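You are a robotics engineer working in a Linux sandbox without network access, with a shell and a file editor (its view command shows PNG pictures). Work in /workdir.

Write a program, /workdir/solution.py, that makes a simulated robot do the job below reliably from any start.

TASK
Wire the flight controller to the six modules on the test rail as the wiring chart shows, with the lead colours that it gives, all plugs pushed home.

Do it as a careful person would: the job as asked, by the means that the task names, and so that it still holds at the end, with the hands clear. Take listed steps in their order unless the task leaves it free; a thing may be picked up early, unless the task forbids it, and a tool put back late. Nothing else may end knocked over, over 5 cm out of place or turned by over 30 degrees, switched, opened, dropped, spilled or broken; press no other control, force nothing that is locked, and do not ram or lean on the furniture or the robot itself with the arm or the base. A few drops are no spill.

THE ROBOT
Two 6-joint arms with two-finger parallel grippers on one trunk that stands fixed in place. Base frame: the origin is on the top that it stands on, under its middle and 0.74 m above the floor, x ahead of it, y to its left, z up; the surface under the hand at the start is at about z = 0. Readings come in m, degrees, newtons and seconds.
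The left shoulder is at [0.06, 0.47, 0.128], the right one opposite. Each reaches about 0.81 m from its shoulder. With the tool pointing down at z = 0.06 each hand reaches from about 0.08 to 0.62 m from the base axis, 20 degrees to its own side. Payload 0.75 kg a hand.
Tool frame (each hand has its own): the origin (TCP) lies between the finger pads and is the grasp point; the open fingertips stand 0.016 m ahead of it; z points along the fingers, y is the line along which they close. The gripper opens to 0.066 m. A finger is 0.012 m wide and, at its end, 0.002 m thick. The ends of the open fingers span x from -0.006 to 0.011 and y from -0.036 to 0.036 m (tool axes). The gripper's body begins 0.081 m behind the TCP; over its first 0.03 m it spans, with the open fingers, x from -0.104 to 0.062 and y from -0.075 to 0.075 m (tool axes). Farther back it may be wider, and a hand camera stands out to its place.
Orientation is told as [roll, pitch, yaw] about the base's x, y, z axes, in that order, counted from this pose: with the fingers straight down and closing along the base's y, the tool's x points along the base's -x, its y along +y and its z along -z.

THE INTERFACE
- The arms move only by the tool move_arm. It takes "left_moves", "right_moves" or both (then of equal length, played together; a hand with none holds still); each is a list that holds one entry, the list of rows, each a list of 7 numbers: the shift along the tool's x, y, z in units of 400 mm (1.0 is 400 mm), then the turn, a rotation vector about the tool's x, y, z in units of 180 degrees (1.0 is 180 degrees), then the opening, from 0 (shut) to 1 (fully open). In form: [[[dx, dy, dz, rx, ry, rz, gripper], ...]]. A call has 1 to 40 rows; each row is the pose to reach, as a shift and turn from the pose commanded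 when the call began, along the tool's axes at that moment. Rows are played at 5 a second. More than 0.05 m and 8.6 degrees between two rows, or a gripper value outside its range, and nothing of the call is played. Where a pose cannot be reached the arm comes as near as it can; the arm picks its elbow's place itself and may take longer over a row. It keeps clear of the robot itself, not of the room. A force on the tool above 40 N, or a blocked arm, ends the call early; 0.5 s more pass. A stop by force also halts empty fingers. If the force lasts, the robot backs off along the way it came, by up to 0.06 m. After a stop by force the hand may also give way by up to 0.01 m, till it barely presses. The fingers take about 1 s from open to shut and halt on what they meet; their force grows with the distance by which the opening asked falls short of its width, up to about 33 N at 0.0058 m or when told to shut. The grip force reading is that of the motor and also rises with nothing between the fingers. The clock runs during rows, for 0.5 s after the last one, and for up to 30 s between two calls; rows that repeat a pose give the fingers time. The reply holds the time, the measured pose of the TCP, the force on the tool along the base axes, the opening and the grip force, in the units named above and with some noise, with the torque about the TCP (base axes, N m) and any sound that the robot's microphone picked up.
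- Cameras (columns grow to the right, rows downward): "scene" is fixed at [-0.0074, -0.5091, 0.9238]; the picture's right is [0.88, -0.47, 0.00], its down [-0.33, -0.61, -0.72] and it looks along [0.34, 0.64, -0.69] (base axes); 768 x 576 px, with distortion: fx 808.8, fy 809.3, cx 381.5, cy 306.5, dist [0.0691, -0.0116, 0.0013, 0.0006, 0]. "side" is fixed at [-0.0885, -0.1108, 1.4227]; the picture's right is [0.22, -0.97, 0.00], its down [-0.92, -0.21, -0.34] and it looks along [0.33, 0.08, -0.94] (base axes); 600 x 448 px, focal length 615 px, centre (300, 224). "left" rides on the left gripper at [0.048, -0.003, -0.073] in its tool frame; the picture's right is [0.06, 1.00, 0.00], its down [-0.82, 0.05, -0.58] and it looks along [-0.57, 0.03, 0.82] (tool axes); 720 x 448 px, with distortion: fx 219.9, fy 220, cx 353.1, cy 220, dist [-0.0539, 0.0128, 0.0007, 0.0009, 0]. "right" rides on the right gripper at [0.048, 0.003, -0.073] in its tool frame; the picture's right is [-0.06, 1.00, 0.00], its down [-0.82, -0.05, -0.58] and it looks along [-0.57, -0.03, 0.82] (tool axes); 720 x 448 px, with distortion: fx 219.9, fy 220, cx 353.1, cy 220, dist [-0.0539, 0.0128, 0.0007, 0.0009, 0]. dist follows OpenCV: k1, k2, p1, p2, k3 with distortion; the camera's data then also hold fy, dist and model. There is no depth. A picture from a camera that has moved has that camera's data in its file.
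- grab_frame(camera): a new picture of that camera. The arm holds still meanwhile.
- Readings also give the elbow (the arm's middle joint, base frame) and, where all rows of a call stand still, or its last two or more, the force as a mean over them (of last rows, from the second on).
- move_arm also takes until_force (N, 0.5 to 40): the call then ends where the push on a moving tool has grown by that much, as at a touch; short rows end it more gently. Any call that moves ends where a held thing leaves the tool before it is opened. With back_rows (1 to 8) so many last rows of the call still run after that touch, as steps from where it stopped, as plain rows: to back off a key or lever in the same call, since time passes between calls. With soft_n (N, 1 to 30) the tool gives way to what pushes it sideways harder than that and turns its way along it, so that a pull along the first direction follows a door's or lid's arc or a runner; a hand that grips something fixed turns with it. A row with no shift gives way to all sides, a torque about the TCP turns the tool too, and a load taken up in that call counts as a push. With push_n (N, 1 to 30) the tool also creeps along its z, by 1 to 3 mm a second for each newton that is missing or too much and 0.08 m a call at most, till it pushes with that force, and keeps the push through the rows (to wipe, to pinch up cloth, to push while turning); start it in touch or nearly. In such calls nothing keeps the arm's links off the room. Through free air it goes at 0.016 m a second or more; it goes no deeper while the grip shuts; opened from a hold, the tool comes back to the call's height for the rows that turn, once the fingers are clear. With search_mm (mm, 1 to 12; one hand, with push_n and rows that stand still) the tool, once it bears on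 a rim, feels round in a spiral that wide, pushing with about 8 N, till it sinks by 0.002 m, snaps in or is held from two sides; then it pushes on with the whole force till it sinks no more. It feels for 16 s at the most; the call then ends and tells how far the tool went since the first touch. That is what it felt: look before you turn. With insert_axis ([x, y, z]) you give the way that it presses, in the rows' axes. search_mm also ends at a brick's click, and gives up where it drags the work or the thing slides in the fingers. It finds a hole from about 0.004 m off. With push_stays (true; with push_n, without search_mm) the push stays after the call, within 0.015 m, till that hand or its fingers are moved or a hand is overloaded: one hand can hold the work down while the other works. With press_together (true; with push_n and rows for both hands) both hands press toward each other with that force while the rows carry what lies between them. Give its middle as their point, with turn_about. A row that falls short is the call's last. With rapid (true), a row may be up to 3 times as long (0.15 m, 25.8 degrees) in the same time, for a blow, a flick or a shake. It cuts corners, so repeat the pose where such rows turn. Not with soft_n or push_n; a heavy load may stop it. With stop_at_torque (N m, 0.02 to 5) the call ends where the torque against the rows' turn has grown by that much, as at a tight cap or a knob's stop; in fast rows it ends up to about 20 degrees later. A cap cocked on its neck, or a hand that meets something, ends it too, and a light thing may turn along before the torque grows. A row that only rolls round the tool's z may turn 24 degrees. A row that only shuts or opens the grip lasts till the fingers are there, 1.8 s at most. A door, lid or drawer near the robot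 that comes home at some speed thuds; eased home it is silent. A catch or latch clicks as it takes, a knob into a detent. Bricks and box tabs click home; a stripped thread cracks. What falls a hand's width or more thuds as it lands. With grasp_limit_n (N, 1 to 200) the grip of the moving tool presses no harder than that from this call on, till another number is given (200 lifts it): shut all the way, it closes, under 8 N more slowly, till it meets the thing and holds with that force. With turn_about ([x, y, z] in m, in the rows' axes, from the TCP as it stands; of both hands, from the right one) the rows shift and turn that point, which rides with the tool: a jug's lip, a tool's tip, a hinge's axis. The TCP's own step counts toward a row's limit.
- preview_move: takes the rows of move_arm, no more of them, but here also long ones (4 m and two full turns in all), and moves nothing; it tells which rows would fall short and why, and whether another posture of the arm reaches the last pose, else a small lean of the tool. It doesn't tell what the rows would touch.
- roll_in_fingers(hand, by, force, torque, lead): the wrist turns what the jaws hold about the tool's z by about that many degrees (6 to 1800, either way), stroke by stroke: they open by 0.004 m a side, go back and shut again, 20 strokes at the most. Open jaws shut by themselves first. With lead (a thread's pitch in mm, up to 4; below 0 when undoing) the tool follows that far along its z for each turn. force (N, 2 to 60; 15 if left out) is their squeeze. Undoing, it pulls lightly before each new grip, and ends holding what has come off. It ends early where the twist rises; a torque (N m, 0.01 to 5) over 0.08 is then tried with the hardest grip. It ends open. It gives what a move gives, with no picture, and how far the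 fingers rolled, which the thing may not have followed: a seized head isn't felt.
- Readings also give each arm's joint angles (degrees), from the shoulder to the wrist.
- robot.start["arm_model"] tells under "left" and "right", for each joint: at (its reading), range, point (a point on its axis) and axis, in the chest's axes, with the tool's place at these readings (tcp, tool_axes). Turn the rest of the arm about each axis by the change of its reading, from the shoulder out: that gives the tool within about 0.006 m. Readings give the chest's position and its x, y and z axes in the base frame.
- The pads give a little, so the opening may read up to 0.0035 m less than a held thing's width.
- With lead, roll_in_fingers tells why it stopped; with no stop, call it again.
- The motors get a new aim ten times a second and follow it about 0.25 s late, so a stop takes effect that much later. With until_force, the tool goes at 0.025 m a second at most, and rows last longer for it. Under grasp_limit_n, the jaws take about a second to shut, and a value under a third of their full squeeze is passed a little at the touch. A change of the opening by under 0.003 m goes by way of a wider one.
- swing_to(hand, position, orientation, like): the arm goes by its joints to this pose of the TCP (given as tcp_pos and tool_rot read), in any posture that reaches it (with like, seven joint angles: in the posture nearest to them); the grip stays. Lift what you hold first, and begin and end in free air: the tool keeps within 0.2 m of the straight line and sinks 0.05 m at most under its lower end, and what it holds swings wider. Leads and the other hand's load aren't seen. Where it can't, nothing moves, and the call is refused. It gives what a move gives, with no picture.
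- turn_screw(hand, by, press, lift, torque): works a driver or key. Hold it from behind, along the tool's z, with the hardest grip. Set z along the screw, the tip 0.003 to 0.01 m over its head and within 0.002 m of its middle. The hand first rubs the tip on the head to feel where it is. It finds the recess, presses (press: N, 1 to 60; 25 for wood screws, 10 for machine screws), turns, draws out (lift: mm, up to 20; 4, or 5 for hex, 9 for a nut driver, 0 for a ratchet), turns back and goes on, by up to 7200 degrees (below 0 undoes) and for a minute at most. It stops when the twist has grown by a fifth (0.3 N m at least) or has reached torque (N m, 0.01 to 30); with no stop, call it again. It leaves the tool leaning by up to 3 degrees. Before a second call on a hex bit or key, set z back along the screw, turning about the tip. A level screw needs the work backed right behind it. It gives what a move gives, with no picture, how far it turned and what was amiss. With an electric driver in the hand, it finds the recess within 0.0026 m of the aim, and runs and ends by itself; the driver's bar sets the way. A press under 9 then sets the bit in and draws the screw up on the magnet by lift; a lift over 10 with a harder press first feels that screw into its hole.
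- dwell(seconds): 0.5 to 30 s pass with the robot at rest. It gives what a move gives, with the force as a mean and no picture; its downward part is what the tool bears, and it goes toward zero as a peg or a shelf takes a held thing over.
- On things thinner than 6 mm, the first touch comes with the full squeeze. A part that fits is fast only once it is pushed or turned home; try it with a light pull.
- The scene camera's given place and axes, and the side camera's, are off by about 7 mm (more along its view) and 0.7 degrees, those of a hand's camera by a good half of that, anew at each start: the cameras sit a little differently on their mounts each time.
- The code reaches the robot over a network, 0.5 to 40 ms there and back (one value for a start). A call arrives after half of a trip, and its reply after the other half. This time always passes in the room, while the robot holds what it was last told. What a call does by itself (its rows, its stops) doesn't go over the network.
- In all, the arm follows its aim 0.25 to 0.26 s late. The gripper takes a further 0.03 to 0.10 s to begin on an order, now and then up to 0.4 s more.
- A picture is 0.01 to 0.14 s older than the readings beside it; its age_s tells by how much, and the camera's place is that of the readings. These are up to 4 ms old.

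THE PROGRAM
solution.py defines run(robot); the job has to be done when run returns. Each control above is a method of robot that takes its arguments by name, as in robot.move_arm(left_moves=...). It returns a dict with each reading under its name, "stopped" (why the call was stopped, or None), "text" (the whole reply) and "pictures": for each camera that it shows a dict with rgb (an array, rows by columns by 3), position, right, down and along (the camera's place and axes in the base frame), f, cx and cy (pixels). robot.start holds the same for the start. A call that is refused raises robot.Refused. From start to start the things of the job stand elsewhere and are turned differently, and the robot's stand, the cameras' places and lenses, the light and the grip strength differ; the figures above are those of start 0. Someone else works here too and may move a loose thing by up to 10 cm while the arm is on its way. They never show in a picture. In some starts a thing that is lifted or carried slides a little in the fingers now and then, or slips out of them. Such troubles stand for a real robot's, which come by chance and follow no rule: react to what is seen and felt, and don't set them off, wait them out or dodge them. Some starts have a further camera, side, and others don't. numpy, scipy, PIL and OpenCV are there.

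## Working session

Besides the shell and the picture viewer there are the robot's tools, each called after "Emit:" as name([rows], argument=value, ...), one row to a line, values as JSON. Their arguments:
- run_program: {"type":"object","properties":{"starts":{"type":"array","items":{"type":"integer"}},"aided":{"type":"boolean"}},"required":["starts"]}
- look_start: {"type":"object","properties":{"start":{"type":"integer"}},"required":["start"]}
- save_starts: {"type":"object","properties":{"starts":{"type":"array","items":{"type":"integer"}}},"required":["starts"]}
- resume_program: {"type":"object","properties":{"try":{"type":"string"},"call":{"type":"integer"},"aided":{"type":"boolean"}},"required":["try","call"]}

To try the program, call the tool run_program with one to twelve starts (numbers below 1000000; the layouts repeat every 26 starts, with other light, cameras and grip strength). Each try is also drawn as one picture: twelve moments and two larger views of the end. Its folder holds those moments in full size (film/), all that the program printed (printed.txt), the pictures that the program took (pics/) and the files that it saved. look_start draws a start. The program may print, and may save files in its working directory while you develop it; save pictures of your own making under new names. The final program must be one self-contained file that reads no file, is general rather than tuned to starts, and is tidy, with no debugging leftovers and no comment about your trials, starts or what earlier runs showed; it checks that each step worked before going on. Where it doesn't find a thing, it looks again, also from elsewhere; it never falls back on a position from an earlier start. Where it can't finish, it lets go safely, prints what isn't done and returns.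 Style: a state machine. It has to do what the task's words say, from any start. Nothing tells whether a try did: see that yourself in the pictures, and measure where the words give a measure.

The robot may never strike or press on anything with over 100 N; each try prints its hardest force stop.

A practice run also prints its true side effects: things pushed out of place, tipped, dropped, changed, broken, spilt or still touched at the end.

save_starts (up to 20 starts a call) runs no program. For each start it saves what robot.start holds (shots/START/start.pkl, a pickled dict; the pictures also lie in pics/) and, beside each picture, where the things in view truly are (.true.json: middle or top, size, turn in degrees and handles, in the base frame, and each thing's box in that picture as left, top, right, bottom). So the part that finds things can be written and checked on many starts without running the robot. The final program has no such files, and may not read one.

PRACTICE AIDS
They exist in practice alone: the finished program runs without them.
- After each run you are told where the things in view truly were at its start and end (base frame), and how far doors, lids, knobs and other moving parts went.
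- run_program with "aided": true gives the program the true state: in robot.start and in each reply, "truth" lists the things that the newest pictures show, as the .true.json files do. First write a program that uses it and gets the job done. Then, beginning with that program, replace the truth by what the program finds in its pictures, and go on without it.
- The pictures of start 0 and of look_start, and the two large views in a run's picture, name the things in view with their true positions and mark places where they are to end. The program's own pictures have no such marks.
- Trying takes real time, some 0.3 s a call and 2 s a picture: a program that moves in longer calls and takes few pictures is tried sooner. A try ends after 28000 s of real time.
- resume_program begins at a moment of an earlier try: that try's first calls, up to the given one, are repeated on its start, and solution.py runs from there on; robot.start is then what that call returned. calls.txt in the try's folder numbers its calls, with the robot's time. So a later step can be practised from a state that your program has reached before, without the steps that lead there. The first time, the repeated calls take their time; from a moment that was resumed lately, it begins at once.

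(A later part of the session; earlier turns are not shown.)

```bash
cd /workdir && sed -n 1640,1914p solution.py; ls runs | tail -5; ls runs/042* | head -30
```

```text
            if views and (score < 0.3 or (score > 0.55 and gap > 0.0018)):
                print(f"{colour} lead: a plug is no longer home")
                self.home.remove(socket)

    def plan_with(self, pictures, margin=0.0):
        """Find the leads in these pictures and pick the next step."""
        plan = Plan(pictures, margin)
        leads = [Lead(plan, colour, sockets, self.home) for colour, sockets in self.wiring.items()]
        self.planner = Planner(self.arms, leads, self.record)
        colours = [colour for colour in self.wiring if self.record.setbacks[colour] < MOST_SETBACKS]
        self.current, self.step = self.planner.next_step(colours, self.current) or (None, None)

    def let_go(self):
        self.arm.fingers(0.022, rest=3)
        self.arm.move(self.arm.tool @ pose(place=(0, 0, -0.025)), speed=0.05)

    def setback(self, why):
        """Note that a step failed; a lead whose plugs keep failing is to be laid down anew."""
        colour = self.step.lead.colour
        print(f"{colour} lead: {why}")
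        self.record.setbacks[colour] += 1
        if self.record.setbacks[colour] % 3 == 0:
            self.record.awkward.add(colour)
        return self.scan

    def see_held(self):
        """Measure how the plug lies in the fingers. False if it doesn't show there as it should."""
        picture = self.arm.look()
        picture.shadow = 0.35
        pitch = np.degrees(np.arctan2(self.held[2, 0], -self.held[0, 0]))
        starts = [picture.tool @ pose(euler(180, more - pitch, 180), self.held[:3, 3] * [1, 0, 1]) for more in (0, -7, 7, -14, 14)]
        plug, score = max((fit_plug([picture], self.step.lead.colour, start, HELD_SPREAD) for start in starts), key=lambda fit: fit[1])
        if score > 0.5:
            self.held = inverse(picture.tool) @ plug
        return score > 0.55

    def allowance(self):
        """Where to aim from a socket's middle: the tip tends to sink, and to stray away from the shoulder."""
        away = seated(self.step.socket)[:3, 3] - self.arm.shoulder
        return np.array([0, -0.0008 * away[1] / np.linalg.norm(away), 0.0003])

    def hand_at(self, gap, up=0.0):
        """The hand's pose with the plug's tip so far before its socket."""
        return shifted(seated(self.step.socket, TIP - BODY_HALF[0] + gap), self.allowance() + (0, 0, up)) @ inverse(self.held)

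    def can_insert(self):
        """Whether the plug, as it now lies in the fingers, can be pushed home."""
        if not self.see_held():
            return False
        hand = self.hand_at(BODY_HALF[0] - TIP + 0.001)
        return (self.arm.stretch(hand) < MOST_STRETCH + 0.01 and lean_of(hand) > LEAST_LEAN and abs(self.held[0, 3] - FINGER_END[0]) < 0.009
                and has_room(self.arms, hand, 0.02, [seated(socket) for socket in self.home]))

    def tip_miss(self):
        return apply(self.arm.tool @ self.held, (TIP, 0, 0)) - (0, SOCKET_Y[self.step.socket], SOCKET_Z)

    # -- states: getting to know the bench

    def survey(self):
        for arm, guide in ((self.left, None), (self.right, self.left)):
            self.use(arm)
            if not any(find_rail(arm, shift, guide) for shift in VIEW_SHIFTS[self.surveys:]):
                print(f"The {arm.name} hand's camera doesn't find the rail.")
                return self.finish
        return self.study_chart

    def study_chart(self):
        self.use(self.left)
        wiring = read_chart(self.left)
        self.surveys += 1
        if not wiring and self.surveys < len(VIEW_SHIFTS):
            return self.survey
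        if not wiring:
            print("The wiring chart can't be read.")
            return self.finish
        self.wiring, self.left.survey, self.right.survey = wiring, [], []
        return self.scan

    def scan(self):
        self.steps += 1
        if len(self.home) == len(SOCKET_Y) or self.steps > MOST_STEPS:
            return self.check
        pictures = self.look_from(OVERVIEWS)
        popped = [arm.has_heard("pop") for arm in self.arms]
        scores = [max([agreement(picture, colour, seated(socket)) or 0 for picture in best_views(pictures, seated(socket))], default=0)
                  for colour, socket in self.plugged()]
        self.verify([plug for plug, score in zip(self.plugged(), scores) if score < 0.3 or any(popped)])
        self.plan_with(pictures)
        if self.step is None or any(lead.open and not len(lead.points) for lead in self.planner.all_leads):
            self.plan_with(pictures + self.look_from(WIDE_VIEWS), 0.1)
        if self.step is None:
            self.steps, self.record = self.steps + 10, Record(deadlock=True)
            return self.scan
        self.record.deadlock = False
        self.use(self.step.arm)
        return self.pinch if isinstance(self.step, Hoist) else self.inspect

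    # -- states: laying a lead down anew

    def pinch(self):
        arm, pinch = self.arm, self.step.pinch
        place = pinch.place

        def hand(height):
            return fingers_at((*place, PINCH_Z + height), pinch.tilt, pinch.yaw)

        arm.move(hand(0.10), hand(0.03), grip=CABLE_OPENING / FULL_OPENING, rest=1)
        for height in (0.02, 0.015):
            aside = cable_aside(arm.look(), self.step.lead.colour, place, pinch.yaw)
            place = place + (aside or 0) * towards(pinch.yaw + 90)
            arm.creep(hand(height))
            if abs(aside or 0) < 0.003:
                break
        if aside is not None:
            arm.creep(hand(0.008)) and arm.creep(hand(0), free=False) and arm.ease()
            arm.fingers(0, rest=5, squeeze=CABLE_SQUEEZE)
            for height in np.arange(0.004, 0.021, 0.004):       # a cable may arch, and the fingers meet at their ends alone
                if arm.opening <= 0.001:
                    arm.fingers(0.009)
                    arm.creep(hand(height))
                    arm.fingers(0, rest=5, squeeze=CABLE_SQUEEZE)
            if 0.001 < arm.opening < 0.004:
                return self.hoist
            self.let_go()
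        self.record.missed = np.r_[self.record.missed, [pinch.place]]
        return self.setback("its cable isn't where it was" if aside is None else "the fingers didn't get its cable alone")

    def hoist(self):
        arm, colour = self.arm, self.step.lead.colour
        peel, carry, lay = hoist_path(self.step)
        done = arm.move(*peel, speed=0.08) and arm.move(*carry, speed=0.1, rest=4) and arm.move(*lay, speed=0.06)
        if not done and arm.opening > 0.001:
            arm.move(shifted(arm.tool, (min(-0.08 - arm.tool[0, 3], 0), 0, 0.04 - arm.tool[2, 3])), speed=0.06)
        self.let_go()
        self.record.hoists[colour] += 1
        self.record.awkward.discard(colour)
        self.record.laid.setdefault(colour, []).append(self.step.place)
        return self.scan if done else self.setback("its cable slipped or caught while it was lifted")

    # -- states: plugging in

    def inspect(self):
        arm, take, colour = self.arm, self.step, self.step.lead.colour
        hand, back = grasp_on(take.plug, take.tilt), -0.015 * take.plug[:3, 0] * [1, 1, 0]
        arm.move(shifted(hand, (0, 0, 0.10)), shifted(hand, back + (0, 0, 0.06)), grip=PLUG_OPENING / FULL_OPENING, rest=1)
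        pictures = [arm.look()]
        fits = [fit_plug(pictures, colour, take.plug @ pose(euler(roll, 0, 0)), LOOSE_SPREAD, (0.006, 0.004, 0.002, 0.001, 0.001))
                for roll in (0, 90)]
        plug, score = fits[int(fits[1][1] > fits[0][1] + 0.03)]
        if score < 0.5:
            return self.setback("its plug isn't where it was")
        arm.move(shifted(grasp_on(plug, take.tilt), (0, 0, 0.024)), speed=0.08, rest=1)
        pictures.append(arm.look())
        plug, score = fit_plug(pictures, colour, plug, LOOSE_SPREAD)
        self.plug = upright(plug)
        if abs(roll_of(plug)) > MOST_ROLL or cable_over(pictures[0], colour, self.plug):
            self.record.awkward.add(colour)
            return self.setback("its plug lies on its side or under a cable")
        self.crowded = self.plug[2, 3] < 0.009 and cable_beside(pictures[0], self.plug)
        return self.grasp

    def grasp(self):
        arm, take, floor = self.arm, self.step, 0.004 if self.crowded else 0.0013
        hand = grasp_on(self.plug, take.tilt, floor, bank_for(self.plug))
        if not (arm.reaches(hand) and has_room(self.arms, hand, PLUG_OPENING, self.planner.other_plugs(take.plug))):
            hand = grasp_on(self.plug, take.tilt, floor)
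        for height in (0.017, 0.011, 0.005, 0.001):
            arm.creep(shifted(hand, (0, 0, height)))
        if not arm.settle(hand, 0.001, 2, slack=0.002) and np.linalg.norm(arm.miss(hand)[:3]) > 0.0045:
            return self.setback("the fingers didn't get down beside its plug")
        arm.fingers(0, rest=4)
        self.held = inverse(arm.tool) @ self.plug
        if not 0.0118 < arm.opening < 0.0148:
            self.let_go()
            return self.setback("the fingers didn't get its plug squarely")
        return self.lift

    def lift(self):
        """The plug goes back before it goes far up: that draws its tip out of a socket, or from under a cable."""
        arm, take, stuck = self.arm, self.step, in_socket(self.plug)
        free, height = shifted(arm.tool, (0, 0, 0 if stuck else 0.013)), arm.tool[2, 3] + 0.045
        back = shifted(free, (*(-0.02 * towards(heading_of(self.plug))), 0))
        if stuck or (arm.reaches(back) and has_room(self.arms, back, arm.opening, self.planner.other_plugs(take.plug))):
            arm.move(free, back, speed=0.04)
        if not arm.move(shifted(arm.tool, (0, 0, height - arm.tool[2, 3])), speed=0.06):
            return self.drop_off
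        self.tries = 0
        return self.carry if take.direct and not self.crowded and self.can_insert() else self.change_grip

    def change_grip(self):
        """The plug is laid down to be taken anew. If once wasn't enough, another way to take it is to be tried."""
        take = self.step
        if take.lead.colour in self.record.put_down:
            self.record.misfits[take.socket, take.arm.name, take.tilt] += 0.3
            self.setback("its plug needs yet another grip")
        self.record.put_down.add(take.lead.colour)
        return self.lay_down

    def carry(self):
        arm = self.arm
        if not (arm.move(self.hand_at(0.04, 0.035), self.hand_at(0.034), speed=0.12) and arm.creep(self.hand_at(0.026))):
            return self.drop_off
        return self.align if self.can_insert() else self.drop_off

    def align(self):
        arm = self.arm
        for leeway in (0.0009, 0.001, 0.0011, 0.0013):
            if not all(arm.creep(self.hand_at(gap), slack=0.0012) for gap in (0.019, 0.014, 0.010, 0.0065, 0.003)):
                break
            if np.abs(self.tip_miss() - self.allowance())[1:].max() < leeway:
                return self.insert
            arm.move(self.hand_at(0.028), speed=0.05)
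        return self.withdraw

    def insert(self):
        arm = self.arm
        arm.has_heard("snap")
        arm.creep(self.hand_at(-0.001), slack=0.0012, free=False)
        if np.abs(self.tip_miss()[1:]).max() < 0.0019:
            arm.play([arm.aim], rest=1, push_n=15, search_mm=3, insert_axis=arm.tool[0, :3].tolist())
        if not arm.has_heard("snap"):
            self.record.misfits[self.step.socket, arm.name, self.step.tilt] += 0.2
            return self.withdraw
        self.home.add(self.step.socket)
        self.record.laid, self.record.put_down = {}, set()
        self.let_go()
        return self.scan

    def withdraw(self):
        self.tries += 1
        self.arm.move(shifted(self.arm.tool, (-0.026 - self.tip_miss()[0], 0, 0)), speed=0.04)
        return self.align if self.tries < 5 and self.can_insert() else self.drop_off

    def drop_off(self):
        """The plug can't go in as it is held, or has left the fingers."""
        self.setback("its plug didn't go in" if self.arm.opening > 0.004 else "its plug slipped from the fingers")
        return self.lay_down

    def lay_down(self):
        arm, take = self.arm, self.step
        hands = (grasp_on(place, take.tilt) for place in self.planner.plug_places(take))
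        hand = next((hand for hand in hands if has_room(self.arms, hand, PLUG_OPENING, self.planner.other_plugs(take.plug)) and arm.reaches(hand)),
                    shifted(grasp_on(self.plug, take.tilt), (-0.04 * in_socket(self.plug), 0, 0)))
        lowest = apply(hand @ self.held, np.r_[PARTS["shell"], PARTS["body"]])[:, 2].min()
        hand = shifted(hand, (0, 0, max(0.001, 0.001 - lowest)))
        if arm.opening > 0.004:
            lifted = shifted(arm.tool, (0, 0, max(0.06 - arm.tool[2, 3], 0)))
            arm.move(lifted, shifted(hand, (0, 0, 0.04)), shifted(hand, (0, 0, 0.008)), speed=0.1) and arm.creep(hand, free=False)
        self.let_go()
        return self.scan

    # -- states: the end

    def recover(self):
        """After a refused move or another fault."""
        self.arm.renew_aim()
        self.let_go()
        return self.scan if self.wiring else self.finish

    def check(self):
        self.verify(self.plugged())
        return self.finish if len(self.home) == len(SOCKET_Y) or self.steps > MOST_STEPS else self.scan

    def finish(self):
        self.park()
        return self.report

    def report(self):
        missing = [colour for colour in LEADS if not self.home.issuperset(self.wiring.get(colour, [None]))]
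        print(f"Not wired: the {', '.join(missing)} lead(s)." if missing else "All six leads are wired.")


def run(robot):
    job = Job(robot)
    job.run(job.survey)
042_start258
042_start259
042_start261
042_start262
042_start263
runs/042_start253:
calls.txt
film
film.png
pics
printed.txt
solution.py

runs/042_start254:
calls.txt
film
film.png
pics
printed.txt
solution.py

runs/042_start255:
calls.txt
film
film.png
pics
printed.txt
solution.py

runs/042_start256:
calls.txt
film
film.png
pics
printed.txt
```

View /workdir/tmp/a.png

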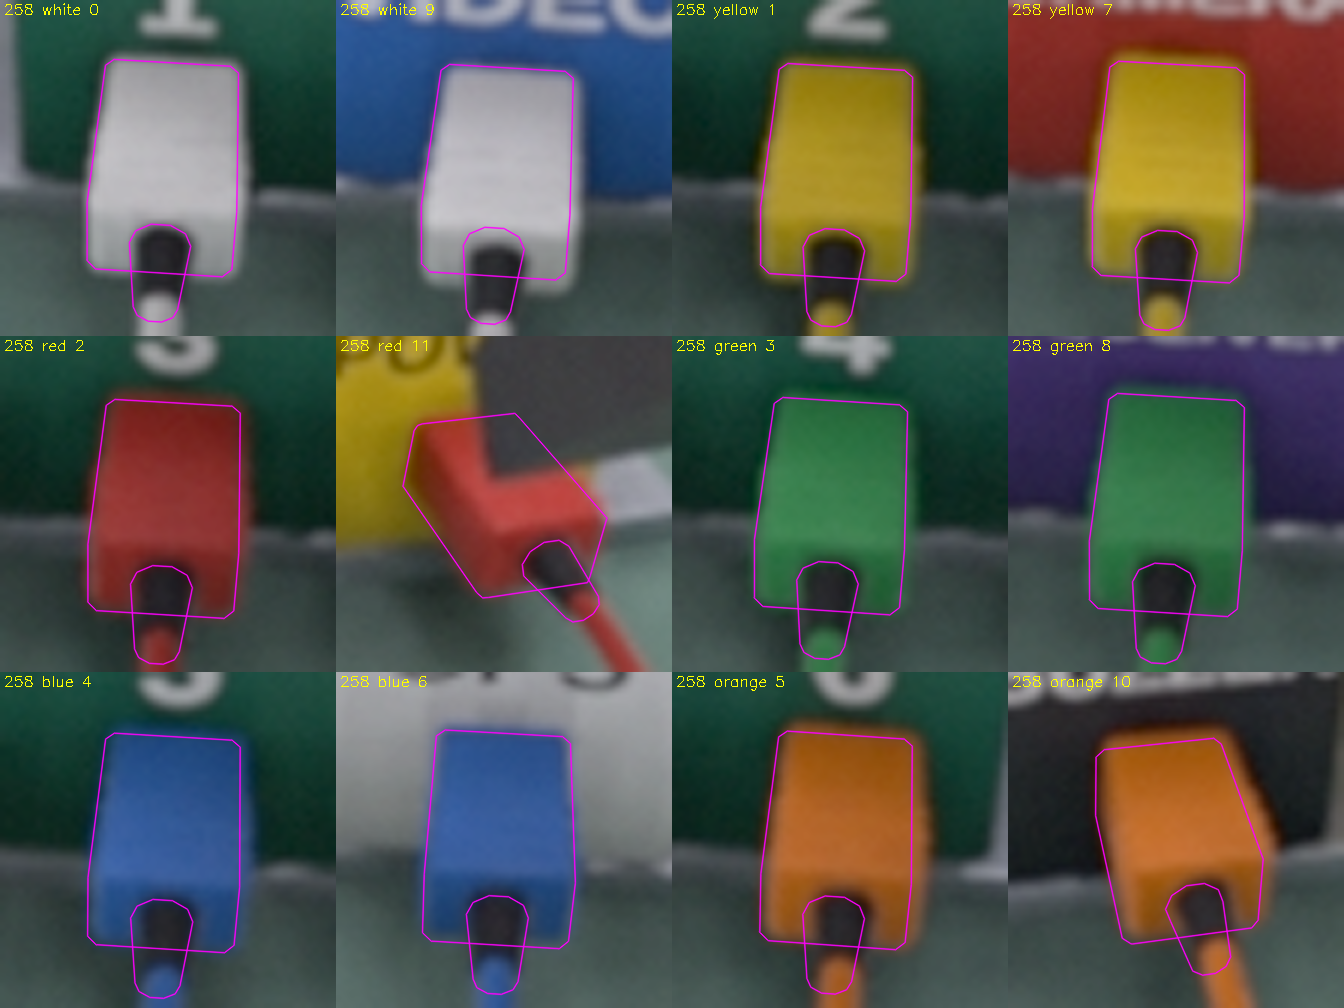

